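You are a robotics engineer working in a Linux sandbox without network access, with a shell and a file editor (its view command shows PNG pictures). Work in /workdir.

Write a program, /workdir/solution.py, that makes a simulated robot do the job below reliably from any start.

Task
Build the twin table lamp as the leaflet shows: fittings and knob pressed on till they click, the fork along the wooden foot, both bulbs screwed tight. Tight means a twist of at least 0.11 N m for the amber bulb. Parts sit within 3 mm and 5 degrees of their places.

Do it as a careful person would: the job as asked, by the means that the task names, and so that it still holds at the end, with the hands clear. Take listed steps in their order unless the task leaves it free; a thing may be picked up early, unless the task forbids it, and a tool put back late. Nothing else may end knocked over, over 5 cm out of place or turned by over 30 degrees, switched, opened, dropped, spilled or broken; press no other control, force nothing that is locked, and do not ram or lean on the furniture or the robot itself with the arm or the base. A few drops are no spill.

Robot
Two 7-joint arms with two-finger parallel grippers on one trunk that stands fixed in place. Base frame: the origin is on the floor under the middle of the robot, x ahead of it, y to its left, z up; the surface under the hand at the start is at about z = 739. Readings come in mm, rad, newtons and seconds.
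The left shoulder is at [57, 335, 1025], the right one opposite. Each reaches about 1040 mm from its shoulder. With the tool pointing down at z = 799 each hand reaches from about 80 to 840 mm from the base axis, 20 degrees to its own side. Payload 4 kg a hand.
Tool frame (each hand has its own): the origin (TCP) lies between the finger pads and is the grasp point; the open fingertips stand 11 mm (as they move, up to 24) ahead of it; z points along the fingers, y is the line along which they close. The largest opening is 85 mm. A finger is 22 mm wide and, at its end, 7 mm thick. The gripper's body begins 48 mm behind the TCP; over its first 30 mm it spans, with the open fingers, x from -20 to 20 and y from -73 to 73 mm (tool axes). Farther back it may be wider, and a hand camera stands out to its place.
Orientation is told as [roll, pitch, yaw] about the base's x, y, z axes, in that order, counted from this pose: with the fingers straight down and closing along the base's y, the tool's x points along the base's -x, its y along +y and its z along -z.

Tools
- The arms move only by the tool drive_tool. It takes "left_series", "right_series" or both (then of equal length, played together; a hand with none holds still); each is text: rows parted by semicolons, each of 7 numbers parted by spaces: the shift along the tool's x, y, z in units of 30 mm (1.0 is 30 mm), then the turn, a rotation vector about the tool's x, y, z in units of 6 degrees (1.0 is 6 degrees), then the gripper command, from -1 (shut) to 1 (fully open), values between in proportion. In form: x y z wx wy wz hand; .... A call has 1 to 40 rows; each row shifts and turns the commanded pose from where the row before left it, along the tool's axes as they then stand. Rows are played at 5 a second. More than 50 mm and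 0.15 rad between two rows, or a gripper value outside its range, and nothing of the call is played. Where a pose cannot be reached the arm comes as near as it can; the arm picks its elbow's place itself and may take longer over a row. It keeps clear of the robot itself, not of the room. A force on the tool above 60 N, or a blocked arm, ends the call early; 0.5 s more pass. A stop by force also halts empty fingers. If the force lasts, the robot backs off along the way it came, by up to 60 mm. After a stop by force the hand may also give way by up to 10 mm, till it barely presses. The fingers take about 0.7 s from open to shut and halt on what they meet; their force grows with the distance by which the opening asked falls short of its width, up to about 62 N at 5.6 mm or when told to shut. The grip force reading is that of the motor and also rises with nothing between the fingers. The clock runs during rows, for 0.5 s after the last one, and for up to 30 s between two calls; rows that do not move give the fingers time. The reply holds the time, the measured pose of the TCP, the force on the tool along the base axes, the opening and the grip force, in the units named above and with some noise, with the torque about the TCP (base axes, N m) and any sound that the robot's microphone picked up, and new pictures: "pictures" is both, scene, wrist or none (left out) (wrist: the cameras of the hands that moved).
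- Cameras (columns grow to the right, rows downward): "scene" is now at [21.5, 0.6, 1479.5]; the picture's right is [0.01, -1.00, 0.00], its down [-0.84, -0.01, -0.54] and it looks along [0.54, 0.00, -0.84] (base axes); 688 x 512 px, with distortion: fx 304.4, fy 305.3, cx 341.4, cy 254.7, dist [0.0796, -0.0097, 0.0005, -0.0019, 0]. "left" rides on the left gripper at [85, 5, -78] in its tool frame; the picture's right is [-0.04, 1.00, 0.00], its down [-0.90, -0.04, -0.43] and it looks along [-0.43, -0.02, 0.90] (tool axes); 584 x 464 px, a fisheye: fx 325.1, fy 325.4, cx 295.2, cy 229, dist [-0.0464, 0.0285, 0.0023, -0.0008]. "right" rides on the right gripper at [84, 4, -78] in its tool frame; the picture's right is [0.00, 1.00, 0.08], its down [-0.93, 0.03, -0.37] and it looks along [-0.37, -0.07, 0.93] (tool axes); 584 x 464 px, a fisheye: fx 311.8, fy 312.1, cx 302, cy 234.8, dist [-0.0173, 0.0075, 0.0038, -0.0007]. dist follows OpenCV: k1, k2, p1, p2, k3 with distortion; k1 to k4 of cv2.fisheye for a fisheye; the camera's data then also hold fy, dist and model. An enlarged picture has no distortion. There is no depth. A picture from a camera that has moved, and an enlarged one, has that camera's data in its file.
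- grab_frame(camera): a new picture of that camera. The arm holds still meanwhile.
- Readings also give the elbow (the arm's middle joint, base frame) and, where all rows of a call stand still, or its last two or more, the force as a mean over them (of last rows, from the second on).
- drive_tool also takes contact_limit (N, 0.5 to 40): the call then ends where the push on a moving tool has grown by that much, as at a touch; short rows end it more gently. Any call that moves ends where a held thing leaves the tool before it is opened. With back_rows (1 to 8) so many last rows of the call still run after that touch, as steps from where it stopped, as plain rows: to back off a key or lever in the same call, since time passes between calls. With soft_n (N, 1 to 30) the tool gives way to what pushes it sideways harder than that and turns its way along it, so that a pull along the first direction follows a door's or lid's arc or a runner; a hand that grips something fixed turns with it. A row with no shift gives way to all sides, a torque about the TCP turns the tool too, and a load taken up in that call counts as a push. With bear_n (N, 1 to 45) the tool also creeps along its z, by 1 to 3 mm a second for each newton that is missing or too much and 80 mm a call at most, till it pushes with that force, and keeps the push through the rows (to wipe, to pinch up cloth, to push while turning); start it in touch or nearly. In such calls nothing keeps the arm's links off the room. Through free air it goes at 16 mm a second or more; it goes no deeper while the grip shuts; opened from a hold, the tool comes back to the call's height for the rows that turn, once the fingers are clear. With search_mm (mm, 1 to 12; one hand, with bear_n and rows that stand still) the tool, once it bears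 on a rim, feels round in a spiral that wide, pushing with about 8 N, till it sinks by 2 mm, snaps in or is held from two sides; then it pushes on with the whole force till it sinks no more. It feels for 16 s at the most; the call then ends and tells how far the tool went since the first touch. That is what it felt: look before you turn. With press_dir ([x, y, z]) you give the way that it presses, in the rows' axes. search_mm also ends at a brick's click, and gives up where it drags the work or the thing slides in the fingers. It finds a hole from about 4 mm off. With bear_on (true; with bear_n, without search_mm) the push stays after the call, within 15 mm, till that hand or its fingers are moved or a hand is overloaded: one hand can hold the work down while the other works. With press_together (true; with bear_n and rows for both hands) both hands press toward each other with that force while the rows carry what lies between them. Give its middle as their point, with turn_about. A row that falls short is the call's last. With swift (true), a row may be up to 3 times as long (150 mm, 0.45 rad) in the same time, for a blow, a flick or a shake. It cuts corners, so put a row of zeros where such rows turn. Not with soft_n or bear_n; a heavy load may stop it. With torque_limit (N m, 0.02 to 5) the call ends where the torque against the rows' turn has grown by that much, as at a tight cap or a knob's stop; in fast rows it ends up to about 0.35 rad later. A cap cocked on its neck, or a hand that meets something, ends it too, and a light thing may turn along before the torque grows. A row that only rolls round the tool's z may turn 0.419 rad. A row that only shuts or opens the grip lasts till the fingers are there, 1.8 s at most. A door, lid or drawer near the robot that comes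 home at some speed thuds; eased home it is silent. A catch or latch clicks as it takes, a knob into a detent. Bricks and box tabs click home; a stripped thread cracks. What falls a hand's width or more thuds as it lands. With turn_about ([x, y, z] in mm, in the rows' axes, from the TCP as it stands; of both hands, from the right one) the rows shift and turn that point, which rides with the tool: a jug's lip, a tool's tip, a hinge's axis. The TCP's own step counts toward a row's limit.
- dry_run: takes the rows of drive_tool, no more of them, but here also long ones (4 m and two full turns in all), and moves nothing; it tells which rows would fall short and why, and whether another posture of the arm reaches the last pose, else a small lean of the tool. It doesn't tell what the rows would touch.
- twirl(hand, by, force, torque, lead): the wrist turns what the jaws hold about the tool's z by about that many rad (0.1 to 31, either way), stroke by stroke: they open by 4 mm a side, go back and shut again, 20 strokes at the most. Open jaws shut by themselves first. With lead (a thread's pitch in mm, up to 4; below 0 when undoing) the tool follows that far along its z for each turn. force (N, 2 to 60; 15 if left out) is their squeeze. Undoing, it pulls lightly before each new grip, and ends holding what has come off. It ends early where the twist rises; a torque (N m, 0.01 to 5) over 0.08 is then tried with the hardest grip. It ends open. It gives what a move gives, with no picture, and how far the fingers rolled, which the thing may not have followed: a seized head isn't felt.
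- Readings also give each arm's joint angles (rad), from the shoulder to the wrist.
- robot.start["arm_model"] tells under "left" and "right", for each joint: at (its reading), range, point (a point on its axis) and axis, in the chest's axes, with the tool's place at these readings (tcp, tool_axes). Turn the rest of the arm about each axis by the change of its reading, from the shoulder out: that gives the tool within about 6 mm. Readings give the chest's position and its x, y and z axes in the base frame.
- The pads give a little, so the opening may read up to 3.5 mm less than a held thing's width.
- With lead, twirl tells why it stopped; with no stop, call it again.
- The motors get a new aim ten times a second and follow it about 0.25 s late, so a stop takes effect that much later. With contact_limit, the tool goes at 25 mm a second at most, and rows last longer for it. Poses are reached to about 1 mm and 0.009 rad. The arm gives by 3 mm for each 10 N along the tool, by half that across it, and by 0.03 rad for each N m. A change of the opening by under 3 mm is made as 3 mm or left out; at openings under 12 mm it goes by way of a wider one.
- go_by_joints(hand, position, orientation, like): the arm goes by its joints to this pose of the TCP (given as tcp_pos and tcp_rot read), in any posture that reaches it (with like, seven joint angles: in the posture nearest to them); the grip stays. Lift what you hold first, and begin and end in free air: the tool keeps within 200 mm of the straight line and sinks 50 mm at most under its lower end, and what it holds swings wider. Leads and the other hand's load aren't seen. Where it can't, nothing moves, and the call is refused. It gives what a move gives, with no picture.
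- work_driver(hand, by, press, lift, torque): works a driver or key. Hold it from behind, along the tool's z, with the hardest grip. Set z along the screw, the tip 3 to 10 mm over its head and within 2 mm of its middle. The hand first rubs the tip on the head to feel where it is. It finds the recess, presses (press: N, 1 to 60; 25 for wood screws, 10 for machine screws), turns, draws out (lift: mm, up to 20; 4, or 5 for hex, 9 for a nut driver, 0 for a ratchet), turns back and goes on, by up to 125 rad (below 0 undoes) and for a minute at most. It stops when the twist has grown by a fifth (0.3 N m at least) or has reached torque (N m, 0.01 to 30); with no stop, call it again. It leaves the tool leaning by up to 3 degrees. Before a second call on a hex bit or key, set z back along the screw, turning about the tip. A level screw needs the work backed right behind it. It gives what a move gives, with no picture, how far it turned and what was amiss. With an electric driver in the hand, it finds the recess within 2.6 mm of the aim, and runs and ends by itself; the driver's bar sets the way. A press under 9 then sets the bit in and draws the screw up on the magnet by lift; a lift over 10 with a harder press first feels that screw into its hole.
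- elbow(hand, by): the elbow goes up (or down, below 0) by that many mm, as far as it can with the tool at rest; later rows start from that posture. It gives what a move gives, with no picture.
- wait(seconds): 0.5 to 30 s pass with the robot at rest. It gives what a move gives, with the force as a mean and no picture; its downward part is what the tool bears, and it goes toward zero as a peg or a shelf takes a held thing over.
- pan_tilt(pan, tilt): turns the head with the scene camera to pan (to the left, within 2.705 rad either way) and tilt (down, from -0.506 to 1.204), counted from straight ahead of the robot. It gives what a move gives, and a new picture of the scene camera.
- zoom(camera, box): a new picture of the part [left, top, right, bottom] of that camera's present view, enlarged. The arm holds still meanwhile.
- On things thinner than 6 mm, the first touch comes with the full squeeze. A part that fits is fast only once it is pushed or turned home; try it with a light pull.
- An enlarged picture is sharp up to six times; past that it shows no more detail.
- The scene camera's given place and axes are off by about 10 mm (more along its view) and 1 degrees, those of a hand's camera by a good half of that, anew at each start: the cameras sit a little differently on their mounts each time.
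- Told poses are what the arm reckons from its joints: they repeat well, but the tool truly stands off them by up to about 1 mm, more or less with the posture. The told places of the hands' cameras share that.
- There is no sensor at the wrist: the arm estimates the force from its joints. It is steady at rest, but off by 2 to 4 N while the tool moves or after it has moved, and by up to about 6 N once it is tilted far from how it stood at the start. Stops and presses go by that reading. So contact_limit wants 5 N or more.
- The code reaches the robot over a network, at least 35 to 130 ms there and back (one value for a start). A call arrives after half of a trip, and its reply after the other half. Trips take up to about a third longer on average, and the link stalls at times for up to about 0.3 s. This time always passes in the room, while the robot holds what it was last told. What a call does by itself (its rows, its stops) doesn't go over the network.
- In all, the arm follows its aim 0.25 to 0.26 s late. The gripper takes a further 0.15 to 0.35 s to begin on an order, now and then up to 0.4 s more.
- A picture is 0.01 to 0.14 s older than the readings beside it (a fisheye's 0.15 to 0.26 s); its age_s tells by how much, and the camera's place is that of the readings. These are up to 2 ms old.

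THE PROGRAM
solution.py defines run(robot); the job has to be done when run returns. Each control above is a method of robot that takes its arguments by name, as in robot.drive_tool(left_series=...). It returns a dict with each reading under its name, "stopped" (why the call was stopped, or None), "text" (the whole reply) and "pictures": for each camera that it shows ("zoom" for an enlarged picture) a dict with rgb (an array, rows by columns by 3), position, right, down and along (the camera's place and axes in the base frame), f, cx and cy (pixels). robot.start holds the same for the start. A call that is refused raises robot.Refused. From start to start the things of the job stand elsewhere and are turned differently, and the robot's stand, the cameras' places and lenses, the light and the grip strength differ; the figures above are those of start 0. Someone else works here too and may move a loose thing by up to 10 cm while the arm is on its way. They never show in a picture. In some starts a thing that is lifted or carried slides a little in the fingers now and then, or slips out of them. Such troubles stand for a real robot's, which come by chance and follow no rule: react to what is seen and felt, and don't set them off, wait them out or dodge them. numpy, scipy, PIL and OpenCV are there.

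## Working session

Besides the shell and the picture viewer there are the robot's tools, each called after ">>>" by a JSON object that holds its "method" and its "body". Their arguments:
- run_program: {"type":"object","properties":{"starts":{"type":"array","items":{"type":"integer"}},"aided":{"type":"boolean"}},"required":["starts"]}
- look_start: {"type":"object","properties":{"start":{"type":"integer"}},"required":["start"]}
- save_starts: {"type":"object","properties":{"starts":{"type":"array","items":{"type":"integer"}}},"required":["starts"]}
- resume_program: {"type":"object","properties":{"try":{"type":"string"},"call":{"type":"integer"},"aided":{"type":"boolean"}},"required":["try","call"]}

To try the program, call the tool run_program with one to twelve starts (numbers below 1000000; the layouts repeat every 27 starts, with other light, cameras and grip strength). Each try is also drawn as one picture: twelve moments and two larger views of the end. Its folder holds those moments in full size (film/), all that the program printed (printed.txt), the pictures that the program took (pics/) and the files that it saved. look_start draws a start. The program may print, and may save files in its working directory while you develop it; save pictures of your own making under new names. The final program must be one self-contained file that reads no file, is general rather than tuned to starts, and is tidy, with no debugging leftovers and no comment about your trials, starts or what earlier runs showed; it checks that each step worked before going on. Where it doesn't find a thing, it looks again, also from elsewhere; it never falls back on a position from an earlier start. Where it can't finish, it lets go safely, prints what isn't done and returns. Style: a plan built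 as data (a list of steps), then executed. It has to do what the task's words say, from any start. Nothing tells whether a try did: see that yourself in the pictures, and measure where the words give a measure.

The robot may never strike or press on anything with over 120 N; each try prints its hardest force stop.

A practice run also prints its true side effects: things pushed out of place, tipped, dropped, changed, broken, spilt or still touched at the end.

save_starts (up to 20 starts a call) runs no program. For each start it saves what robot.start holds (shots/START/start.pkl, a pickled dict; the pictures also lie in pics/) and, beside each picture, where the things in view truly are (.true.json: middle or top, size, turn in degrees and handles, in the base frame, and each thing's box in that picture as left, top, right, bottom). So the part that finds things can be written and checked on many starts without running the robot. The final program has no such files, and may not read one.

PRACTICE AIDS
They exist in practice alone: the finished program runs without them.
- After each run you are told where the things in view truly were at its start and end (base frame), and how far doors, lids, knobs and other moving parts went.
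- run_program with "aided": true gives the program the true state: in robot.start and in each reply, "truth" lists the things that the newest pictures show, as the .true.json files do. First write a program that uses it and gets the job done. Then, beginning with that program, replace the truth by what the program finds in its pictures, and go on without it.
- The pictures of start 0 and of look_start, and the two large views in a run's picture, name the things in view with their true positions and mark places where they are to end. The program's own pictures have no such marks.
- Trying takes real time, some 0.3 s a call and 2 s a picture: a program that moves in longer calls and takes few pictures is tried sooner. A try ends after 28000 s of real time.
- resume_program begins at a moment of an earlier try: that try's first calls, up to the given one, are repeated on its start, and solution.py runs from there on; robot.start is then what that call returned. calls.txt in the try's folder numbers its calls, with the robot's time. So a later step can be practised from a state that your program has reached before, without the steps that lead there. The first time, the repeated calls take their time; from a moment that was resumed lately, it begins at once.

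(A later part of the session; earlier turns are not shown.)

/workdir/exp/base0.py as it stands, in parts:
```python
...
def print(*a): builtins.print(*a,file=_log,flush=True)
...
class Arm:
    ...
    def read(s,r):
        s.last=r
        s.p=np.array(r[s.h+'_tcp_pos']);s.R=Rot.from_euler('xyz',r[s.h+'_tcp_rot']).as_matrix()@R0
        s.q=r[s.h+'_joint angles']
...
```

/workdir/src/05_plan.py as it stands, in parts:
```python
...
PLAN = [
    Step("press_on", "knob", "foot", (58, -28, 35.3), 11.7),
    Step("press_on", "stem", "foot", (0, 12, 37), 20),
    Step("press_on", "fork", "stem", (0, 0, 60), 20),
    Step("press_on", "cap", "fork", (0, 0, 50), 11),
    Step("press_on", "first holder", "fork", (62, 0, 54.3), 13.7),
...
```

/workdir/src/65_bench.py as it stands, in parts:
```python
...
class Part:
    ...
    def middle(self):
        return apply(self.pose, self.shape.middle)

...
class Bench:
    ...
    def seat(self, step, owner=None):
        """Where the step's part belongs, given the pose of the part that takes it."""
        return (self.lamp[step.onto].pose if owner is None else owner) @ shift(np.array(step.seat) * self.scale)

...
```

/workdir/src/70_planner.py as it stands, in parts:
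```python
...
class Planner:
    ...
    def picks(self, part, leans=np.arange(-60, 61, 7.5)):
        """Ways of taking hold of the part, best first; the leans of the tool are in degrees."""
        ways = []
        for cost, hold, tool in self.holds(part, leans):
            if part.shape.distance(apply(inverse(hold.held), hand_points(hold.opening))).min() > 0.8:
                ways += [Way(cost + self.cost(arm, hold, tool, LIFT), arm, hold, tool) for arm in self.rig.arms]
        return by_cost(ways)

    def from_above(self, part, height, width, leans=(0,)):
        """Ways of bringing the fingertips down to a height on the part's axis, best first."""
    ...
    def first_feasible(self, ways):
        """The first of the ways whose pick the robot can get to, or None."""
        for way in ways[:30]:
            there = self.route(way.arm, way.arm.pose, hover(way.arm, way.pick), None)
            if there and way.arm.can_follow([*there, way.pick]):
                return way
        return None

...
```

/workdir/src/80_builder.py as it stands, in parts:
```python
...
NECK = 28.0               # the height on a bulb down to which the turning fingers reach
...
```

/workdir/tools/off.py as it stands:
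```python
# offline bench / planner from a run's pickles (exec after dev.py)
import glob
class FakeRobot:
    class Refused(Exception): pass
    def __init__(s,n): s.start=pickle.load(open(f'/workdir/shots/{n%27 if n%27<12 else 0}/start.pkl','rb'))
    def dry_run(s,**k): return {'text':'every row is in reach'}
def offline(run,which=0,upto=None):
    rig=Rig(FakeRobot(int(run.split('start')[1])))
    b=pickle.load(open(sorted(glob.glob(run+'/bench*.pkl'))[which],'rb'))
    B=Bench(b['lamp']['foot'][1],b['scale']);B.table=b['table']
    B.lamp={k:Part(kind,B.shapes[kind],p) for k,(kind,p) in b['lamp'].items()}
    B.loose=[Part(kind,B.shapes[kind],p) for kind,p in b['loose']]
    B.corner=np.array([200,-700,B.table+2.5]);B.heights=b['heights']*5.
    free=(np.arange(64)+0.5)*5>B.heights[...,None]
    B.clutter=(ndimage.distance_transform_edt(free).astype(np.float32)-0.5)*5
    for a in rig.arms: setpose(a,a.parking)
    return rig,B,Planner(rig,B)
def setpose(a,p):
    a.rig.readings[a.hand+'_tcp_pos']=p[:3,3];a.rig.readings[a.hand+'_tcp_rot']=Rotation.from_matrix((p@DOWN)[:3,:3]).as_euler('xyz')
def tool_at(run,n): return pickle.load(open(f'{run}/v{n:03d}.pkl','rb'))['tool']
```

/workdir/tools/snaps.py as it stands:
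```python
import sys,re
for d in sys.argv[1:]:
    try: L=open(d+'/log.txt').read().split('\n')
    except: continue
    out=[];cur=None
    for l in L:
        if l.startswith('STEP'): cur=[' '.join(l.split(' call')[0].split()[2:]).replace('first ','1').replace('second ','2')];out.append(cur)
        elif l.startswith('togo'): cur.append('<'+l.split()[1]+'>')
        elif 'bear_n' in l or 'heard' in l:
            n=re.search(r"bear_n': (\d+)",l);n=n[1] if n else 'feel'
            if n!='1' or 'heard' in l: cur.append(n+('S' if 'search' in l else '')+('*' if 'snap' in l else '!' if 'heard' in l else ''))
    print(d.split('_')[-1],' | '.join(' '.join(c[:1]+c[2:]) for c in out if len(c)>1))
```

```bash
cd /workdir && cat src/20_solids.py src/30_view.py src/40_fit.py src/45_search.py src/47_calibrate.py
```

```text
# ---------------------------------------------------------------- solids

class Lathe:
    """A solid of revolution. Its profile lists (radius, height) corners counter-clockwise.

    Rims are the numbers of those corners that show as a line.
    """

    def __init__(self, colour, profile, rims=(), at=np.eye(4)):
        self.colour, self.at, self.back = colour, at, inverse(at)
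        self.corners = np.array(profile, float)
        self.sides = np.roll(self.corners, -1, 0) - self.corners
        self.normals = unit(self.sides[:, ::-1] * [1, -1])
        self.rims = list(rims)

    def scaled(self, k):
        return Lathe(self.colour, self.corners * k, self.rims, shift(self.at[:3, 3] * (k - 1)) @ self.at)

    def distance(self, points):
        across, along = np.hypot(points[:, 0], points[:, 1]) + 1e-4, points[:, 2] + 1e-4
        nearest, inside = np.full(len(points), np.inf), np.zeros(len(points), bool)
        for corner, (out, up) in zip(self.corners, self.sides):
            r, z = across - corner[0], along - corner[1]
            if corner[0] > 0 or out > 0:
                part = np.clip((r * out + z * up) / (out ** 2 + up ** 2), 0, 1)
                nearest = np.minimum(nearest, (r - part * out) ** 2 + (z - part * up) ** 2)
            if up:
                inside ^= (z / up >= 0) & (z / up < 1) & (r < z / up * out)
        return np.sqrt(nearest) * np.where(inside, -1, 1)

    @lru_cache(maxsize=None)
    def along_sides(self, gap):
        rows = [[*(corner + t * side), *normal]
                for corner, side, normal in zip(self.corners, self.sides, self.normals)
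                if corner[0] > 0 or side[0] > 0 for t in between(length(side), gap)]
        return np.array(rows).T

    def outline(self, eye, gap):
        """Points and tangents of the rims and of the contour as seen from eye."""
        r, z, out, up = self.along_sides(gap)
        cosine = (out * r + up * (z - eye[2])) / (out * np.hypot(*eye[:2]) + 1e-9)
        r, z, out, up, cosine = (v[abs(cosine) < 1][:, None] for v in (r, z, out, up, cosine))
        points, tangents = [], []
        for sign in (-1, 1):
            radial = ring(heading(eye) + sign * np.arccos(cosine[:, 0]))
            points.append(radial * r + Z * z)
            tangents.append(Z * out - radial * up)
        for radius, height in self.corners[self.rims]:
            turns = 2 * np.pi * between(2 * np.pi * radius, gap)
            points.append(ring(turns) * radius + Z * height)
            tangents.append(ring(turns + np.pi / 2))
        return np.vstack(points), np.vstack(tangents)

    def skin(self, gap):
        """Points and normals all over the surface."""
        points, normals = [], []
        edges = np.hstack([self.corners, unit(self.normals + np.roll(self.normals, 1, 0))])[self.rims]
        for r, z, out, up in [*self.along_sides(gap).T, *edges]:
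            radial = ring(2 * np.pi * between(2 * np.pi * r, gap))
            points.append(radial * r + Z * z)
            normals.append(radial * out + Z * up)
        return np.vstack(points), np.vstack(normals)


class Box:
    """A box about its middle, with rounded edges."""

    def __init__(self, colour, size, at, rounding=0.0):
        self.colour, self.at, self.back = colour, at, inverse(at)
        self.half, self.rounding = np.array(size) / 2, rounding

    def scaled(self, k):
        return Box(self.colour, self.half * 2 * k, shift(self.at[:3, 3] * (k - 1)) @ self.at, self.rounding * k)

    def distance(self, points):
        beyond = np.abs(points) - (self.half - self.rounding)
        return length(np.maximum(beyond, 0)) + np.minimum(beyond.max(-1), 0) - self.rounding

    def outline(self, eye, gap):
        core = self.half - self.rounding
        points, tangents = [np.empty((0, 3))], [np.empty((0, 3))]
        for axis, a, b in itertools.product(range(3), (-1, 1), (-1, 1)):
            along, signs = np.eye(3)[axis], np.roll([0, a, b], axis)
            normal = unit(np.cross(along, signs * core - eye))
            normal = normal * np.sign(normal @ signs)
            if (normal * signs).min() > -1e-6:
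                steps = (2 * between(2 * core[axis], gap) - 1) * core[axis]
                points.append(signs * core + self.rounding * normal + steps[:, None] * along)
                tangents.append(np.tile(along, (len(steps), 1)))
        return np.vstack(points), np.vstack(tangents)

    def skin(self, gap):
        points = grid(*(spaced(-h, h, gap) for h in self.half))
        faces = np.sign(points) * (np.abs(points) > self.half - 1e-6)
        return points[faces.any(1)], unit(faces[faces.any(1)])


class Shape:
    """A rigid thing made of lathes and boxes."""

    def __init__(self, *solids):
        self.solids = solids

    def scaled(self, k):
        return Shape(*(solid.scaled(k) for solid in self.solids))

    def exact_distance(self, points):
        return np.min([solid.distance(apply(solid.back, points)) for solid in self.solids], 0)

    @cached_property
    def raster(self):
        """Signed distances on a raster round the shape, the raster's corner and its cell size."""
        points, cell = self.skin(3)[0], max(0.8, self.radius / 50)
        axes = [np.arange(low - 15, high + 15, cell) for low, high in zip(points.min(0), points.max(0))]
        return self.exact_distance(grid(*axes)).reshape([len(axis) for axis in axes]), points.min(0) - 15, cell

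    def distance(self, points):
        """How far the points lie outside the shape; far from it, the figure errs on the short side."""
        distances, corner, cell = self.raster
        cells = (points - corner) / cell
        within = np.clip(cells, 0, np.array(distances.shape) - 1)
        near = ndimage.map_coordinates(distances, np.moveaxis(within, -1, 0), order=1)
        return np.copysign(np.hypot(near, length(cells - within) * cell), near)

    def outline(self, eye, gap):
        lines = [(solid.at, *solid.outline(apply(solid.back, eye), gap)) for solid in self.solids]
        return (np.vstack([apply(at, points) for at, points, _ in lines]),
                np.vstack([tangents @ at[:3, :3].T for at, _, tangents in lines]))

    @lru_cache(maxsize=None)
    def skin(self, gap):
        """Points, normals and colours of the outer surface."""
        skins = [(solid, *solid.skin(gap)) for solid in self.solids]
        points = np.vstack([apply(solid.at, p) for solid, p, _ in skins])
        normals = np.vstack([n @ solid.at[:3, :3].T for solid, _, n in skins])
        colours = np.concatenate([[solid.colour] * len(p) for solid, p, _ in skins])
        outside = self.exact_distance(points + 0.6 * normals) > 0
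        return points[outside], normals[outside], colours[outside]

    @cached_property
    def hulls(self):
        return [ConvexHull(apply(solid.at, solid.skin(5)[0])) for solid in self.solids]

    def encloses(self, points, margin):
        """Which of the points lie in one of the solids, its hollows included."""
        return np.any([(points @ hull.equations[:, :3].T + hull.equations[:, 3]).max(1) < margin
                       for hull in self.hulls], 0)

    @cached_property
    def middle(self):
        points = self.skin(3)[0]
        return (points.min(0) + points.max(0)) / 2

    @cached_property
    def radius(self):
        return float(length(self.skin(3)[0] - self.middle).max())

    def lowest(self, pose):
        return float(apply(pose, self.skin(3)[0])[:, 2].min())

    def hides(self, points, eye):
        """Which of the points the shape hides from eye."""
        way, far = unit(eye - points), length(eye - points)
        ahead = ((self.middle - points) * way).sum(1)
        chord = np.sqrt(np.maximum((self.radius + 1) ** 2 - length(self.middle - points) ** 2 + ahead ** 2, 0))
        gone, end = np.maximum(ahead - chord, 0), np.minimum(ahead + chord, far)
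        hidden = np.zeros(len(points), bool)
        live = np.flatnonzero(gone < end)
        while len(live):
            steps = gone[live, None] + np.arange(6)
            clear = self.distance(points[live, None] + way[live, None] * steps[..., None])
            hidden[live] = clear.min(1) < -0.3
            gone[live] = steps[:, -1] + np.maximum(clear[:, -1], 1)
            live = live[~hidden[live] & (gone[live] < end[live])]
        return hidden


def joined(things):
    """One shape made of several (shape, pose) pairs."""
    solids = []
    for shape, pose in things:
        for solid in map(copy.copy, shape.solids):
            solid.at, solid.back = pose @ solid.at, inverse(pose @ solid.at)
            solids.append(solid)
    return Shape(*solids)


def rod(colour, radius, low, high, at=np.eye(4), rims=(1, 2)):
    return Lathe(colour, [(0, low), (radius, low), (radius, high), (0, high)], rims, at)


def tube(colour, bore, radius, low, high, at=np.eye(4), rims=(0, 1, 2, 3)):
    return Lathe(colour, [(bore, low), (radius, low), (radius, high), (bore, high)], rims, at)


# ---------------------------------------------------------------- pictures

# Ranges of redness and blueness (counted from the table's) and of brightness, all on a log scale.
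COLOURS = {
    "pale": [(0.05, 0.35), (0.0, 0.38), (4.2, 9)],
    "black": [(0.04, 0.38), (-0.05, 0.38), (0, 4.65)],
    "red": [(0.7, 9), (-0.5, 0.5), (0, 9)],
    "amber": [(0.38, 0.8), (-9, -0.18), (4.2, 9)],
    "brass": [(0.1, 0.6), (-9, -0.05), (4.2, 9)],
    "brown": [(0.32, 0.68), (-0.22, 0.15), (4.1, 5.0)],
}


class Lens:
    """One of the robot's cameras, with the correction that takes its told pose to its true one."""

    def __init__(self):
        self.fix = np.eye(4)
        self.table_tint = np.zeros(2)


def told_pose(picture):
    pose = frame(picture["right"], picture["down"], picture["along"], picture["position"])
    pose[:3, :3] = Rotation.from_matrix(pose[:3, :3]).as_matrix()
    return pose


def sample(image, pixels):
    """The image's values at an array of pixel positions; zero outside it."""
    flat = pixels.reshape(-1, 2).astype(np.float32)
    padded = np.resize(flat, (len(flat) // 1000 + 1, 1000, 2))
    values = cv2.remap(image, padded, None, cv2.INTER_LINEAR)
    return values.reshape(-1, *image.shape[2:])[:len(flat)].reshape(pixels.shape[:-1] + image.shape[2:])


class View:
    """An enlarged picture. Screens are the (shape, pose) pairs of the robot that may stand before things."""

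    def __init__(self, picture, lens, screens=()):
        self.rgb = np.ascontiguousarray(picture["rgb"], np.uint8)
        self.told, self.lens, self.screens = told_pose(picture), lens, list(screens)
        self.f, self.centre = picture["f"], np.array([picture["cx"], picture["cy"]])
        self.size = np.array(self.rgb.shape[1::-1])

    @property
    def pose(self):
        return self.told @ self.lens.fix

    @property
    def eye(self):
        return self.pose[:3, 3]

    def project(self, points):
        local = apply(inverse(self.pose), points)
        return local[..., :2] / np.maximum(local[..., 2:], 1e-3) * self.f + self.centre

    def shows(self, points):
        pixels = self.project(points)
        return ((pixels > 2) & (pixels < self.size - 3)).all(-1)

    def grain(self, point):
        """The size of a pixel at that point."""
        return max(apply(inverse(self.pose), point)[2], 1) / self.f

    def on_level(self, pixels, height):
        """Where the rays through the pixels meet a level plane."""
        flat = (np.asarray(pixels, float) - self.centre) / self.f
        rays = np.concatenate([flat, np.ones_like(flat[..., :1])], -1) @ self.pose[:3, :3].T
        return self.eye + rays * (height - self.eye[2]) / np.minimum(rays[..., 2:], -1e-3)

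    def silhouette(self, things):
        """A mask of where the (shape, pose) pairs stand in the picture."""
        mask = np.zeros(self.rgb.shape[:2], np.uint8)
        for shape, pose in things:
            for hull in shape.hulls:
                pixels = np.clip(self.project(apply(pose, hull.points[hull.vertices])), -1e4, 1e4).round().astype(np.int32)
                cv2.fillConvexPoly(mask, cv2.convexHull(pixels), 1)
        return mask

    @cached_property
    def clear(self):
        """A mask of the pixels that the robot does not cover."""
        return 1 - cv2.dilate(self.silhouette(self.screens), np.ones((15, 15)))

    @property
    @lru_cache(maxsize=2)
    def tint(self):
        """Redness, blueness and brightness of each pixel."""
        red, green, blue = cv2.split(np.log(cv2.GaussianBlur(self.rgb.astype(np.float32), (0, 0), 1) + 12))
        return np.dstack([red - green, blue - green, (red + green + blue) / 3])

    @lru_cache(maxsize=16)
    def likeness(self, colour):
        """How well each pixel has the named colour, from 0 to 1."""
        tint = self.tint - np.float32([*self.lens.table_tint, 0])
        if colour == "table":
            margin = np.minimum(0.03 + 0.2 * length(self.lens.table_tint) - length(tint[..., :2]), tint[..., 2] - 3.9)
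        else:
            low, high = np.float32(COLOURS[colour]).T
            margin = np.min(cv2.split(np.minimum(tint - low, high - tint)), 0)
        return np.clip(0.5 + margin / 0.05, 0, 1).astype(np.float32) * self.clear

    @property
    @lru_cache(maxsize=8)
    def tone(self):
        """The picture on a scale on which steps count about alike in dark and bright places."""
        return cv2.GaussianBlur(np.log(self.rgb.astype(np.float32) + 30), (0, 0), 0.8)

    @cached_property
    def edges(self):
        """Thin edges, as vectors of twice their normal's angle, up to 100 long."""
        gx, gy = (cv2.Sobel(self.tone, cv2.CV_32F, *order) / 8 for order in ((1, 0), (0, 1)))
        double = np.dstack([(gx * gx - gy * gy).sum(2), 2 * (gx * gy).sum(2)])
        strength = np.sqrt(length(double))
        half = np.arctan2(double[..., 1], double[..., 0]) / 2
        normal, pixels = np.dstack([np.cos(half), np.sin(half)]), np.dstack(np.indices(half.shape)[::-1])
        crest = (strength >= sample(strength, pixels + normal)) & (strength >= sample(strength, pixels - normal))
        return np.round(100 * unit(double) * (crest * edge_weight(strength))[..., None]).astype(np.int8)

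    @lru_cache(maxsize=12)
    def spread_edges(self, blur):
        return cv2.GaussianBlur(self.edges * np.float32(0.025 * blur), (0, 0), blur)


def edge_weight(strength):
    return strength ** 2 / (strength ** 2 + 0.04 ** 2)


# ---------------------------------------------------------------- fitting shapes to pictures

CREDIBLE = 0.38  # the merit from which a fit is believed


def in_sight(points, view, screens):
    """Which of the points lie in the picture with none of the (shape, pose) screens before them."""
    seen = view.shows(points)
    near_robot = sample(view.clear, view.project(points)) < 1
    for things, doubtful in ((screens, True), (view.screens, near_robot)):
        for shape, pose in things:
            back, asked = inverse(pose), seen & doubtful
            if asked.any():
                seen[asked] = ~shape.hides(apply(back, points[asked]), apply(back, view.eye))
< truncated lines 338-345 >
...(points - view.eye))
    seen = in_sight(points, view, [(shape, pose), *screens]) & (length(across) > 0.25)
    return points[seen], tangents[seen], unit(across[seen])


def best_shift(shape, pose, views, shifts, slack, screens=()):
    """The pose, among the shifted ones, whose outline lies best on edges, and its score."""
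    total, count = np.zeros(len(shifts)), 20
    for view in views:
        points, tangents, _ = seen_outline(shape, pose, view, screens)
        if len(points):
            a, b = unit(view.project(points + 0.1 * tangents) - view.project(points)).T
            blur = min(max(1.0, round(2 * slack / view.grain(points.mean(0))) / 2), 20)
            for some in np.array_split(np.arange(len(points)), len(points) // 100 + 1):
                edges = sample(view.spread_edges(blur), view.project(points[some] + shifts[:, None]))
                total += np.minimum(edges[..., 0] * (b * b - a * a)[some] - edges[..., 1] * (2 * a * b)[some], 1).sum(1)
            count += len(points)
    best = int(np.argmax(total))
    return shift(shifts[best]) @ pose, total[best] / count


def match_edges(shape, pose, view, reach, screens=()):
    """For each outline point: the direction across it, how far that way an edge lies, and its weight."""
    points, tangents, across = seen_outline(shape, pose, view, screens)
    if not len(points):
        return points, across, np.zeros(0), np.zeros(0)
    grain = view.grain(points.mean(0))
    reach = max(reach, 1.5 * grain)
    steps = np.arange(-int(2 * reach / grain) - 2, int(2 * reach / grain) + 3) * grain / 2
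    lines = points[:, None] + across[:, None] * steps[:, None]
    sideways = np.cross(unit(points - view.eye), across)[:, None] * grain
    tone = np.mean([sample(view.tone, view.project(lines + k * sideways)) for k in (-2, 0, 2)], 0)
    slope = length(tone[:, 2:] - tone[:, :-2])
    before, here, after = slope[:, :-2], slope[:, 1:-1], slope[:, 2:]
    weight = edge_weight(here) * (here >= before) * (here > after)
    pick = np.arange(len(points)), np.argmax(weight * here ** 0.3 * np.exp(-(steps[2:-2] / reach) ** 2), 1)
    bend = np.maximum(2 * here - before - after, 1e-6)[pick]
    offset = steps[2:-2][pick[1]] + np.clip((after - before)[pick] / (2 * bend), -1, 1) * grain / 2
    return points, across, offset, weight[pick]


def refine(shape, pose, views, freedom, screens=(), reaches=(2.0, 1.2, 0.8, 0.5)):
    """Fits the pose to edges; returns it with the share of the outline that edges bear out.

    Each row of freedom is a motion (shift, rotation vector) of the size by which the pose may be off.
    """
    moved, support = np.zeros(len(freedom)), 0.0
    for reach in reaches:
        points, across, offset, weight = map(np.concatenate, zip(*(
            match_edges(shape, pose, view, reach, screens) for view in views)))
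        if len(points) < 12:
            return pose, 0.0
        middle = apply(pose, shape.middle)
        slopes = np.hstack([across, np.cross(points - middle, across)]) @ freedom.T
        step = np.zeros(len(freedom))
        for tolerance in reach * np.array([1, 0.6, 0.4, 0.3]):
            trust = weight / (1 + ((offset - slopes @ step) / tolerance) ** 2) ** 2
            step = np.linalg.solve((slopes.T * trust) @ slopes + np.eye(len(step)), (slopes.T * trust) @ offset - moved)
        moved += step
        motion = step @ freedom
        pose = shift(motion[:3]) @ turn(motion[3:], middle) @ pose
        support = float(np.mean(weight * (np.abs(offset - slopes @ step) < max(reach, 0.5))))
    return pose, support


def freedom(*sizes, axes=np.eye(4)):
    """Motions along and about three axes, of the given six sizes."""
    return np.diag(sizes) @ np.kron(np.eye(2), axes[:3, :3].T)


def colour_match(shape, pose, views, screens=()):
    """The share of the shape's visible surface that has its colour in the pictures."""
    points, normals, colours = shape.skin(4 if shape.radius < 50 else 7)
    points, normals = apply(pose, points), normals @ pose[:3, :3].T
    matches = [np.zeros(1)]
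    for view in views:
        seen = (normals * unit(view.eye - points)).sum(1) > 0.3
        seen[seen] = in_sight(points[seen], view, [(shape, pose), *screens])
        matches += [sample(view.likeness(colour), view.project(points[seen & (colours == colour)]))
                    for colour in set(colours[seen])]
    return float(np.concatenate(matches).mean())


def locate(shape, guesses, views, moves, screens=(), span=6.0, plane=(X, Y)):
    """Searches a plane round the guessed poses and fits the best; returns the pose and its merit, from 0 to 1."""
    if not views:
        return guesses[0], 0.0
    step = max(span / 8, 0.7)
    shifts = grid(*[spaced(-span, span, step)] * 2) @ np.array(plane)
    pose, _ = best_of(best_shift(shape, guess, views, shifts, 0.7 * step, screens) for guess in guesses)
    finest = np.clip(1.5 * max(view.grain(apply(pose, shape.middle)) for view in views), 0.5, 1.2)
    pose, support = refine(shape, pose, views, moves, screens, np.geomspace(max(1.5 * step, 1.5), finest, 4))
    return pose, support * np.sqrt(colour_match(shape, pose, views, screens))


def best_of(fits):
    return max(fits, key=lambda fit: fit[1])


def swivelled(shape, pose, axis, turns):
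    """The pose turned about the shape's middle by each of the angles."""
    return [turn(axis * by, apply(pose, shape.middle)) @ pose for by in turns]


# ---------------------------------------------------------------- searching the table

def overlaps(shape, pose, things):
    """Whether much of the shape lies in or on one of the (shape, pose) things."""
    points = apply(pose, shape.skin(5)[0])
    return any(other.encloses(apply(inverse(at), points), 2).mean() > 0.3 for other, at in things
               if length(apply(at, other.middle) - points.mean(0)) < other.radius + shape.radius)


class Volume:
    """What wide pictures from many sides show of the space over the table, on a raster."""
    CELL, COUNT = 5.0, (181, 281, 32)

    def __init__(self, views, table):
        self.views, self.table = views, table
        self.corner = np.array([200, -700, table + self.CELL / 2])
        self.seen = self.gather(np.float32(view.clear) for view in views)
        self.shares = {}

    def gather(self, images):
        total = np.zeros(self.COUNT, np.float32)
        for view, image in zip(self.views, images):
            camera = np.array([[view.f, 0, view.centre[0]], [0, view.f, view.centre[1]], Z]) @ inverse(view.pose)[:3]
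            for level in range(self.COUNT[2]):
                plane = frame(Y * self.CELL, X * self.CELL, Z, self.corner + Z * self.CELL * level)[:, [0, 1, 3]]
                total[..., level] += cv2.warpPerspective(image, camera @ plane, self.COUNT[1::-1],
                                                         flags=cv2.INTER_LINEAR | cv2.WARP_INVERSE_MAP)
        return total

    def share(self, colour):
        """For each cell, the share of the pictures that show this colour there."""
        if colour not in self.shares:
            self.shares[colour] = self.gather(view.likeness(colour) for view in self.views) / (self.seen + 0.5)
        return self.shares[colour]

    @cached_property
    def solid(self):
        """The cells through which hardly any picture shows the table, as far as they stand on it."""
        return np.cumprod(self.share("table") * (self.seen + 0.5) < 0.6 + 0.08 * self.seen, 2).astype(bool)

    @cached_property
    def backdrop(self):
        """Where the table ends or something as large as a leaflet covers it."""
        return ndimage.maximum_filter(ndimage.minimum_filter(self.solid[..., 0], 33), 35)

    def heights(self):
        """How high things stand over each cell of the table. Tape is left out, and the leaflets lean back."""
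        heights = self.solid.sum(2) * self.CELL
        heights = np.where(heights > 35, heights, ndimage.grey_opening(heights, 4))
        return np.where(self.backdrop, np.cumsum(self.backdrop, 0) * self.CELL * 1.6, heights)

    def hunches(self, shape, turns, screens):
        """Poses, turned in one of the given ways, at which the shape's colours fill it and end at its sides."""
        points, normals, colours = (values[::len(values) // 150 + 1] for values in shape.skin(5))
        outer = (((points - shape.middle) * normals).sum(1) > 0) & (shape.distance(points + 8 * normals) > 6)
        names, numbers, counts = np.unique(colours, return_inverse=True, return_counts=True)
        shares = np.pad([self.share(name) for name in names], [(0, 0)] + [(25, 25)] * 3, "edge")
        strides = np.array(shares.strides) // shares.itemsize
        filled = ndimage.uniform_filter(self.share(names[counts.argmax()]), (int(shape.radius / 8),) * 2 + (1,))
        cells = np.argwhere((filled > 0.35) & ~self.backdrop[..., None])
        rise = (cells[:, 2] + 0.5) * self.CELL + shape.lowest(turns[0] @ shift(-shape.middle))
        cells = cells[(rise > -4) & (rise < 40)]
        for other, pose in screens:
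            local = apply(inverse(pose), self.corner + cells * self.CELL)
            taken = length(local - other.middle) < other.radius + 4
            taken[taken] = other.encloses(local[taken], 4)
            cells = cells[~taken]
        scores, places = np.zeros((len(cells), len(turns)), np.float32), cells @ strides[1:]
        for column, turned in zip(scores.T, turns):
            for depth, weight, used in ((-2, 1.5, slice(None)), (8, -1, outer & (abs(normals @ turned[2, :3]) < 0.7))):
                steps = np.round(apply(turned, points - shape.middle + depth * normals) / self.CELL).astype(int)
                offsets = (np.column_stack([numbers, steps + 25]) @ strides)[used]
                column += weight * sum(shares.ravel()[offset:].take(places) for offset in offsets) / len(offsets)
        for _ in range(5 if len(turns) > 1 else 10):
            if scores.size and scores.max() > 0.4:
                best = scores.max(1).argmax()
                for way in np.argsort(-scores[best])[:4]:
                    yield shift(self.corner + cells[best] * self.CELL) @ turns[way] @ shift(-shape.middle)
                scores[length((cells - cells[best])[:, :2]) * self.CELL < 0.8 * shape.radius] = 0

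    def views_of(self, point, screens=()):
        """The nearest pictures that show the point."""
        views = [view for view in self.views if in_sight(point[None], view, screens)[0]]
        return sorted(views, key=lambda view: length(view.eye - point))[:8]

    def find(self, kind, shape, screens):
        """The pose of one more part of this kind, and how well the pictures bear it out."""
        rough = []
        for tilt in REST_TILTS[kind]:
            for pose in self.hunches(shape, rest_turns(kind, tilt), screens):
                views = self.views_of(apply(pose, shape.middle), screens)
                if len(views) > 1 and not overlaps(shape, pose, screens):
                    rough.append((*best_shift(shape, pose, views, grid(*[spaced(-4, 4, 2)] * 3), 1.5), views))
        fits = [(None, 0.0)]
        for pose, _, views in sorted(rough, key=lambda fit: -fit[1])[:6]:
            pose, support = refine(shape, pose, views, freedom(3, 3, 3, 0, 0, 0.2), screens, (shape.radius / 20, 2, 1.5, 1.2))
            odd = int(pose[2, 2] < -0.9) + (kind != "fork" and abs(shape.lowest(pose) - self.table) > 4)
            if not overlaps(shape, pose, screens):
                fits.append((pose, support * np.sqrt(colour_match(shape, pose, views, screens)) * 0.85 ** odd))
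        return best_of(fits)


# ---------------------------------------------------------------- calibration on the wooden foot

def learn_table_colour(views, table):
    points = grid(spaced(280, 760, 15), spaced(-450, 450, 15), [table])
    for lens in {view.lens for view in views}:
        tints = [sample(view.tint, view.project(points[in_sight(points, view, ())]))
                 for view in views if view.lens is lens]
        lens.table_tint = np.median(np.vstack(tints), 0)[:2]


def showing_whole(shape, pose, views):
    return [view for view in views if in_sight(apply(pose, shape.skin(15)[0]), view, ()).mean() > 0.85]


def apparent_pose(shape, rough, view):
    """The pose that fits one picture alone, whatever that camera's errors, and its merit."""
    way = unit(apply(rough, shape.middle) - view.eye)
    guesses = [shift(way * depth) @ pose for depth in (-16, 0, 16) for pose in swivelled(shape, rough, Z, (-0.07, 0, 0.07))]
    pose, _ = locate(shape, guesses, [view], freedom(15, 15, 15, 0.02, 0.02, 0.08), span=18)
    return locate(shape, [pose], [view], freedom(10, 10, 10, 0.03, 0.03, 0.05), span=0)


def rough_foot(shape, volume):
    """Where the foot about is, while the cameras are not yet calibrated, and the merit of that."""
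    fits = [(None, 0.0)]
    for pose in list(volume.hunches(shape, rest_turns("foot", 0), ()))[::4]:
        for view in showing_whole(shape, pose, volume.views_of(pose[:3, 3]))[:2]:
            seen, merit = best_of(apparent_pose(shape, guess, view) for guess in swivelled(shape, pose, Z, (0, np.pi)))
            middle = view.on_level(view.project(apply(seen, shape.middle)), volume.table + shape.middle[2])
            fits.append((shift(middle) @ turn(Z * heading(seen[:3, 0])) @ shift(-shape.middle), merit))
    return best_of(fits)


def calibrate(shape, rough, views):
    """Sets the lenses' corrections so that all pictures agree about the foot.

    Returns the foot's pose and its size as a multiple of the shape's, or None if the pictures disagree.
    """
    lenses = list(dict.fromkeys(view.lens for view in views))
    fits = {view: apparent_pose(shape, rough, view) for view in showing_whole(shape, rough, views)}
    sightings = {view: inverse(view.pose) @ pose for view, (pose, merit) in fits.items() if merit > CREDIBLE}

    def unpack(values):
        fixes = {lens: shift(5 * fix[:3]) @ turn(fix[3:] / 100) for lens, fix in zip(lenses, values[5:].reshape(-1, 6))}
        return shift(values[:3]) @ rough @ turn(Z * values[3] / 100), 1 + values[4] / 100, fixes

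    def misfit(values):
        foot, growth, fixes = unpack(values)
        errors = [values[5:]]
        for view, seen in sightings.items():
            due, ray = inverse(view.told @ fixes[view.lens]) @ foot, apply(seen, shape.middle) * growth
            off = apply(due, shape.middle * growth) - ray
            off -= 0.6 * unit(ray) * (off @ unit(ray))
            errors += [off / (0.3 + 0.0015 * length(ray)), rotation_vector(due @ inverse(seen)) / 0.01]
        return np.concatenate(errors)

    if any(sum(view.lens is lens for view in sightings) < 5 for lens in lenses):
        return None
    result = least_squares(misfit, np.zeros(5 + 6 * len(lenses)), loss="soft_l1")
    if np.abs(result.fun).mean() > 1.5:
        return None
    foot, growth, fixes = unpack(result.x)
    for lens in lenses:
        lens.fix = fixes[lens]
    return foot, growth
```

```bash
cd /workdir && cat > exp/s2.py <<'EOF'
exec(open('/workdir/tools/dev.py').read());exec(open('/workdir/tools/off.py').read())
def built(k,upto=6):
    rig,B,P=offline(f'runs/013_start{k}')
    for st in PLAN[:upto]:
        p=[q for q in B.loose if q.kind==st.kind][0];B.loose.remove(p);p.pose=B.seat(st);B.lamp[st.name]=p
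    return rig,B,P
if __name__=='__main__':
  for k in map(int,sys.argv[1:]):
    rig,B,P=built(k)
    for st in PLAN[6:8]:
        bulb=Part('bulb',B.shapes['bulb'],B.seat(st));B.lamp[st.name]=bulb
        w=P.from_above(bulb,NECK*B.scale,40)
        s=f"{k} {st.name} {bulb.middle.round()} turn "+' '.join(f"{a.hand}:{min([x.cost for x in w if x.arm is a],default=99):.1f}" for a in rig.arms)
        for l in (85,75,65):
            h=P.picks(B.lamp[st.onto],(-l,l))
            s+=f' | {l} '
            for a in rig.arms:
                ha=[x for x in h if x.arm is a];f=P.first_feasible(ha)
                s+=f" {a.hand}:{len(ha)},{f.cost if f else 99:.1f}"
        print(s,flush=True)
EOF
OMP_NUM_THREADS=1 python exp/s2.py 2 3 6 8 9 0 1
```

```text
2 first bulb [612. -52. 934.] turn left:99.0 right:0.5 | 85  left:1,22.1 right:12,12.4 | 75  left:12,12.0 right:18,10.5 | 65  left:12,10.3 right:18,9.3
2 second bulb [606.  65. 934.] turn left:0.2 right:99.0 | 85  left:8,13.9 right:0,99.0 | 75  left:14,10.6 right:7,12.3 | 65  left:17,9.3 right:9,9.6
3 first bulb [607.  28. 940.] turn left:0.9 right:1.5 | 85  left:0,99.0 right:10,11.8 | 75  left:12,10.1 right:17,10.2 | 65  left:13,8.5 right:18,8.6
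3 second bulb [587. 145. 940.] turn left:0.0 right:99.0 | 85  left:6,12.9 right:0,99.0 | 75  left:14,9.6 right:2,13.9 | 65  left:16,8.4 right:6,9.7
6 first bulb [609. -41. 940.] turn left:1.8 right:0.7 | 85  left:3,21.9 right:5,12.1 | 75  left:12,11.0 right:16,10.4 | 65  left:14,9.3 right:20,9.0
6 second bulb [611.  75. 940.] turn left:0.3 right:99.0 | 85  left:6,13.3 right:0,99.0 | 75  left:12,11.6 right:7,11.7 | 65  left:16,9.0 right:7,10.0
8 first bulb [589.  -9. 947.] turn left:1.1 right:0.8 | 85  left:0,99.0 right:6,12.0 | 75  left:8,11.1 right:12,10.6 | 65  left:14,9.7 right:18,9.3
8 second bulb [589. 112. 947.] turn left:0.0 right:99.0 | 85  left:6,13.0 right:1,28.9 | 75  left:8,11.8 right:5,11.6 | 65  left:16,9.4 right:7,10.1
9 first bulb [508.  40. 941.] turn left:0.0 right:0.0 | 85  left:6,12.4 right:6,12.2 | 75  left:8,10.4 right:10,10.4 | 65  left:14,9.3 right:10,9.3
9 second bulb [624.  50. 941.] turn left:1.1 right:99.0 | 85  left:4,14.2 right:7,13.0 | 75  left:4,12.7 right:8,11.4 | 65  left:10,9.3 right:8,9.7
0 first bulb [384. 123. 937.] turn left:0.0 right:0.0 | 85  left:4,11.2 right:8,11.3 | 75  left:8,10.0 right:8,10.0 | 65  left:8,8.8 right:8,8.8
0 second bulb [309.  35. 937.] turn left:0.0 right:0.0 | 85  left:0,99.0 right:6,11.2 | 75  left:0,99.0 right:8,10.0 | 65  left:0,99.0 right:8,8.8
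1 first bulb [580.   2. 947.] turn left:0.6 right:0.8 | 85  left:8,11.5 right:9,11.8 | 75  left:8,10.1 right:14,10.0 | 65  left:13,8.9 right:14,8.9
1 second bulb [462. -18. 947.] turn left:0.0 right:0.0 | 85  left:6,11.7 right:6,11.1 | 75  left:6,10.2 right:8,9.9 | 65  left:6,8.9 right:10,8.9
```

```bash
cd /workdir && sed -i 's/h=P.picks(B.lamp\[st.onto\],(-l,l))/h=[x for x in P.picks(B.lamp[st.onto],(-l,l)) if x.pick[2,0]<0]/' exp/s2.py && OMP_NUM_THREADS=1 python exp/s2.py 2 3 6 8 9 0 1 31 5 7 10 11; python tools/snaps.py runs/015_start* runs/014_start4 | cut -c1-420; cat exp/e10.py
```

```text
2 first bulb [612. -52. 934.] turn left:99.0 right:0.5 | 85  left:0,99.0 right:6,13.2 | 75  left:5,12.0 right:9,10.5 | 65  left:5,10.4 right:9,9.3
2 second bulb [606.  65. 934.] turn left:0.2 right:99.0 | 85  left:4,14.2 right:0,99.0 | 75  left:7,10.6 right:3,12.4 | 65  left:8,9.3 right:4,9.7
3 first bulb [607.  28. 940.] turn left:0.9 right:1.5 | 85  left:0,99.0 right:5,11.8 | 75  left:6,10.1 right:8,10.2 | 65  left:6,8.5 right:8,8.6
3 second bulb [587. 145. 940.] turn left:0.0 right:99.0 | 85  left:3,12.9 right:0,99.0 | 75  left:7,9.6 right:0,99.0 | 65  left:8,8.4 right:2,9.9
6 first bulb [609. -41. 940.] turn left:1.8 right:0.7 | 85  left:1,22.8 right:1,15.4 | 75  left:5,11.0 right:8,10.4 | 65  left:6,9.4 right:9,9.0
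6 second bulb [611.  75. 940.] turn left:0.3 right:99.0 | 85  left:3,13.3 right:0,99.0 | 75  left:6,11.6 right:3,11.7 | 65  left:8,9.0 right:3,10.0
8 first bulb [589.  -9. 947.] turn left:1.1 right:0.8 | 85  left:0,99.0 right:2,12.1 | 75  left:4,11.1 right:6,10.6 | 65  left:6,9.7 right:8,9.3
8 second bulb [589. 112. 947.] turn left:0.0 right:99.0 | 85  left:3,13.0 right:0,99.0 | 75  left:4,11.8 right:2,11.7 | 65  left:8,9.4 right:3,10.1
9 first bulb [508.  40. 941.] turn left:0.0 right:0.0 | 85  left:3,12.4 right:3,12.2 | 75  left:4,10.4 right:5,10.4 | 65  left:7,9.3 right:5,9.3
9 second bulb [624.  50. 941.] turn left:1.1 right:99.0 | 85  left:2,14.3 right:3,14.1 | 75  left:2,12.9 right:4,11.4 | 65  left:5,9.3 right:4,9.8
0 first bulb [384. 123. 937.] turn left:0.0 right:0.0 | 85  left:2,11.2 right:4,11.3 | 75  left:4,10.0 right:4,10.0 | 65  left:4,8.8 right:4,8.8
0 second bulb [309.  35. 937.] turn left:0.0 right:0.0 | 85  left:0,99.0 right:3,11.2 | 75  left:0,99.0 right:4,10.0 | 65  left:0,99.0 right:4,8.8
1 first bulb [580.   2. 947.] turn left:0.6 right:0.8 | 85  left:4,11.5 right:4,11.8 | 75  left:4,10.1 right:7,10.0 | 65  left:6,8.9 right:7,8.9
1 second bulb [462. -18. 947.] turn left:0.0 right:0.0 | 85  left:3,11.7 right:3,11.1 | 75  left:3,10.2 right:4,9.9 | 65  left:3,8.9 right:5,8.9
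31 first bulb [427. -88. 954.] turn left:0.0 right:0.0 | 85  left:4,11.7 right:4,10.9 | 75  left:4,10.3 right:4,10.0 | 65  left:5,9.1 right:6,9.1
31 second bulb [551. -86. 954.] turn left:1.5 right:0.0 | 85  left:5,12.2 right:5,12.2 | 75  left:5,10.2 right:5,10.0 | 65  left:5,9.1 right:7,9.1
5 first bulb [526.  92. 936.] turn left:0.0 right:1.0 | 85  left:4,10.5 right:0,99.0 | 75  left:6,9.4 right:2,11.6 | 65  left:6,8.3 right:2,8.3
5 second bulb [514. -25. 936.] turn left:0.0 right:0.0 | 85  left:0,99.0 right:4,10.8 | 75  left:0,99.0 right:4,9.4 | 65  left:0,99.0 right:6,8.3
7 first bulb [440.   0. 938.] turn left:0.0 right:0.0 | 85  left:0,99.0 right:4,11.6 | 75  left:2,10.8 right:4,10.1 | 65  left:2,9.0 right:5,9.0
7 second bulb [434. 120. 938.] turn left:0.0 right:0.0 | 85  left:2,11.7 right:0,99.0 | 75  left:3,10.1 right:0,99.0 | 65  left:5,9.0 right:0,99.0
10 first bulb [606.   5. 932.] turn left:1.2 right:1.3 | 85  left:2,12.5 right:3,13.1 | 75  left:7,10.0 right:7,10.5 | 65  left:8,8.7 right:7,8.8
10 second bulb [512.  72. 932.] turn left:0.0 right:0.1 | 85  left:4,11.1 right:2,14.1 | 75  left:5,9.9 right:2,12.5 | 65  left:7,8.7 right:2,10.8
11 first bulb [365. -52. 933.] turn left:0.0 right:0.0 | 85  left:4,10.5 right:2,12.2 | 75  left:4,9.5 right:2,10.9 | 65  left:4,8.3 right:2,8.3
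11 second bulb [ 462. -119.  933.] turn left:0.0 right:0.0 | 85  left:3,11.1 right:4,10.6 | 75  left:3,9.6 right:4,9.5 | 65  left:4,8.3 right:5,8.3
start27 knob <-0.2> 12* <-1.4> | stem <16.1> 12 22 32* <-0.9> | fork <1.8> 12 22* <0.6> | cap <1.2> 12 22* <-0.2> | 1holder <3.3> 12* <-0.6> | 2holder <4.2> 12* <0.3> | 1bulb <5.7>
start28 knob <0.9> 12 22 32 45 <-5.3> | stem <2.0> 12 22 32* <0.6> | fork <0.3> 12* <-0.7> | cap <0.6> 12 22 32* <-4.9> | 1holder <9.3> 12 22 32 45* <-4.3> | 2holder <11.9> 12 <11.7> <17.0> <12.2> 12 <9.9> 12 22 32 45 <2.3> 12 22 32 45* <-5.0> | 1bulb <6.3> | 2bulb <4.2> | 1shade <-0.7> | 2shade <-0.5>
start29 knob <0.0> 12 22* <-1.0> | stem <16.9> 12 <17.1> <23.4> <16.6> 12 <17.4> 9S <1.1> 12 22 32 45* <-0.4> | fork <1.3> 12 22 32* <0.3> | cap <0.9> 12 22* <-0.7> | 1holder <10.1> 12 22 32* <-0.6> | 2holder <10.5> 12 <10.5> <16.9> <10.1> 12 22 32* <-0.1> | 1bulb <6.4>
start30 
start32 knob <0.3> 12* <-0.5> | stem <2.7> 12 22* <1.2> | fork <0.3> 12* <-0.8>
start33 knob <0.2> 12 22 32* <-0.7> | stem <1.0> 12 22 32 45* <0.1> | fork <18.7> 12 <4.1> 12* <2.1> | cap <8.8> 12 <0.8> 12 22* <-0.2> | 1holder <10.4> 12 <5.9> 12 22 32* <-0.3> | 2holder <8.8> 12 22 32* <-0.3> | 1bulb <5.8> | 2bulb <9.7>
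start34 
start35 
start36 
start37 
start38 
start58 
start4 knob <-0.7> 12 22* <-1.8> | stem <1.9> 12* <0.4> | fork <1.1> 12* <-0.0> | cap <9.0> 9S* <-0.6> 12 <-0.6> 12 22 32 45 <-4.0> | 1holder <10.5> 12 22 32* <-0.2> | 2holder <9.3> 12 22 32* <-0.3> | 1bulb <6.4> | 2bulb <7.7> | 1shade <-0.3> | 2shade <-0.6>


import pickle
np.set_printoptions(precision=3,suppress=True,linewidth=200)
def run(robot):
    s=pickle.load(open('/workdir/shots/0/start.pkl','rb'))
    robot.start.update({k:s[k] for k in ('arm_model','pictures','chest position','chest axes') if k not in robot.start or k=='pictures'})
    rig=Rig(robot);A=min(rig.arms,key=lambda a:a.position[2]);P=A.position
    def tr():
        r=robot.grab_frame(camera='scene')
        return [(t['name'][-4:],t['centre'][2],t['yaw']) for t in r['truth'] if length(np.array(t['centre'])[:2]-P[:2])<12 or 'fork' in t['name'] or 'foot' in t['name']]
    print(tr())
    for kw in (dict(by=17,force=10,torque=.06,lead=2.8),dict(by=.1,force=10,torque=.16,lead=.1),dict(by=.2,force=10,torque=.16,lead=.1),dict(by=.2,force=60,torque=.16,lead=.1),dict(by=.4,force=10,torque=.13,lead=.1)):
        r=rig.call('twirl',hand=A.hand,**kw);print(list(kw.values()),r['time'],r['fingers rolled'],r['strokes'],r['stopped'],tr())
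    A.open_to(0)
    for lim in (.16,.16):
        y=A.reading('tcp_rot')[2]
        r=A.drive([A.pose@turn(Z*r) for r in spaced(0,.2,.01)[1:]],torque_limit=lim);print('lim',lim,A.reading('wrist_torque')[2],round(A.reading('tcp_rot')[2]-y,3),bool(r['stopped']),tr())
    print([robot.wait(seconds=2)[A.hand+'_wrist_torque'][2] for _ in range(6)])
    A.open_to(50);print([robot.wait(seconds=2)[A.hand+'_wrist_torque'][2] for _ in range(6)])
```

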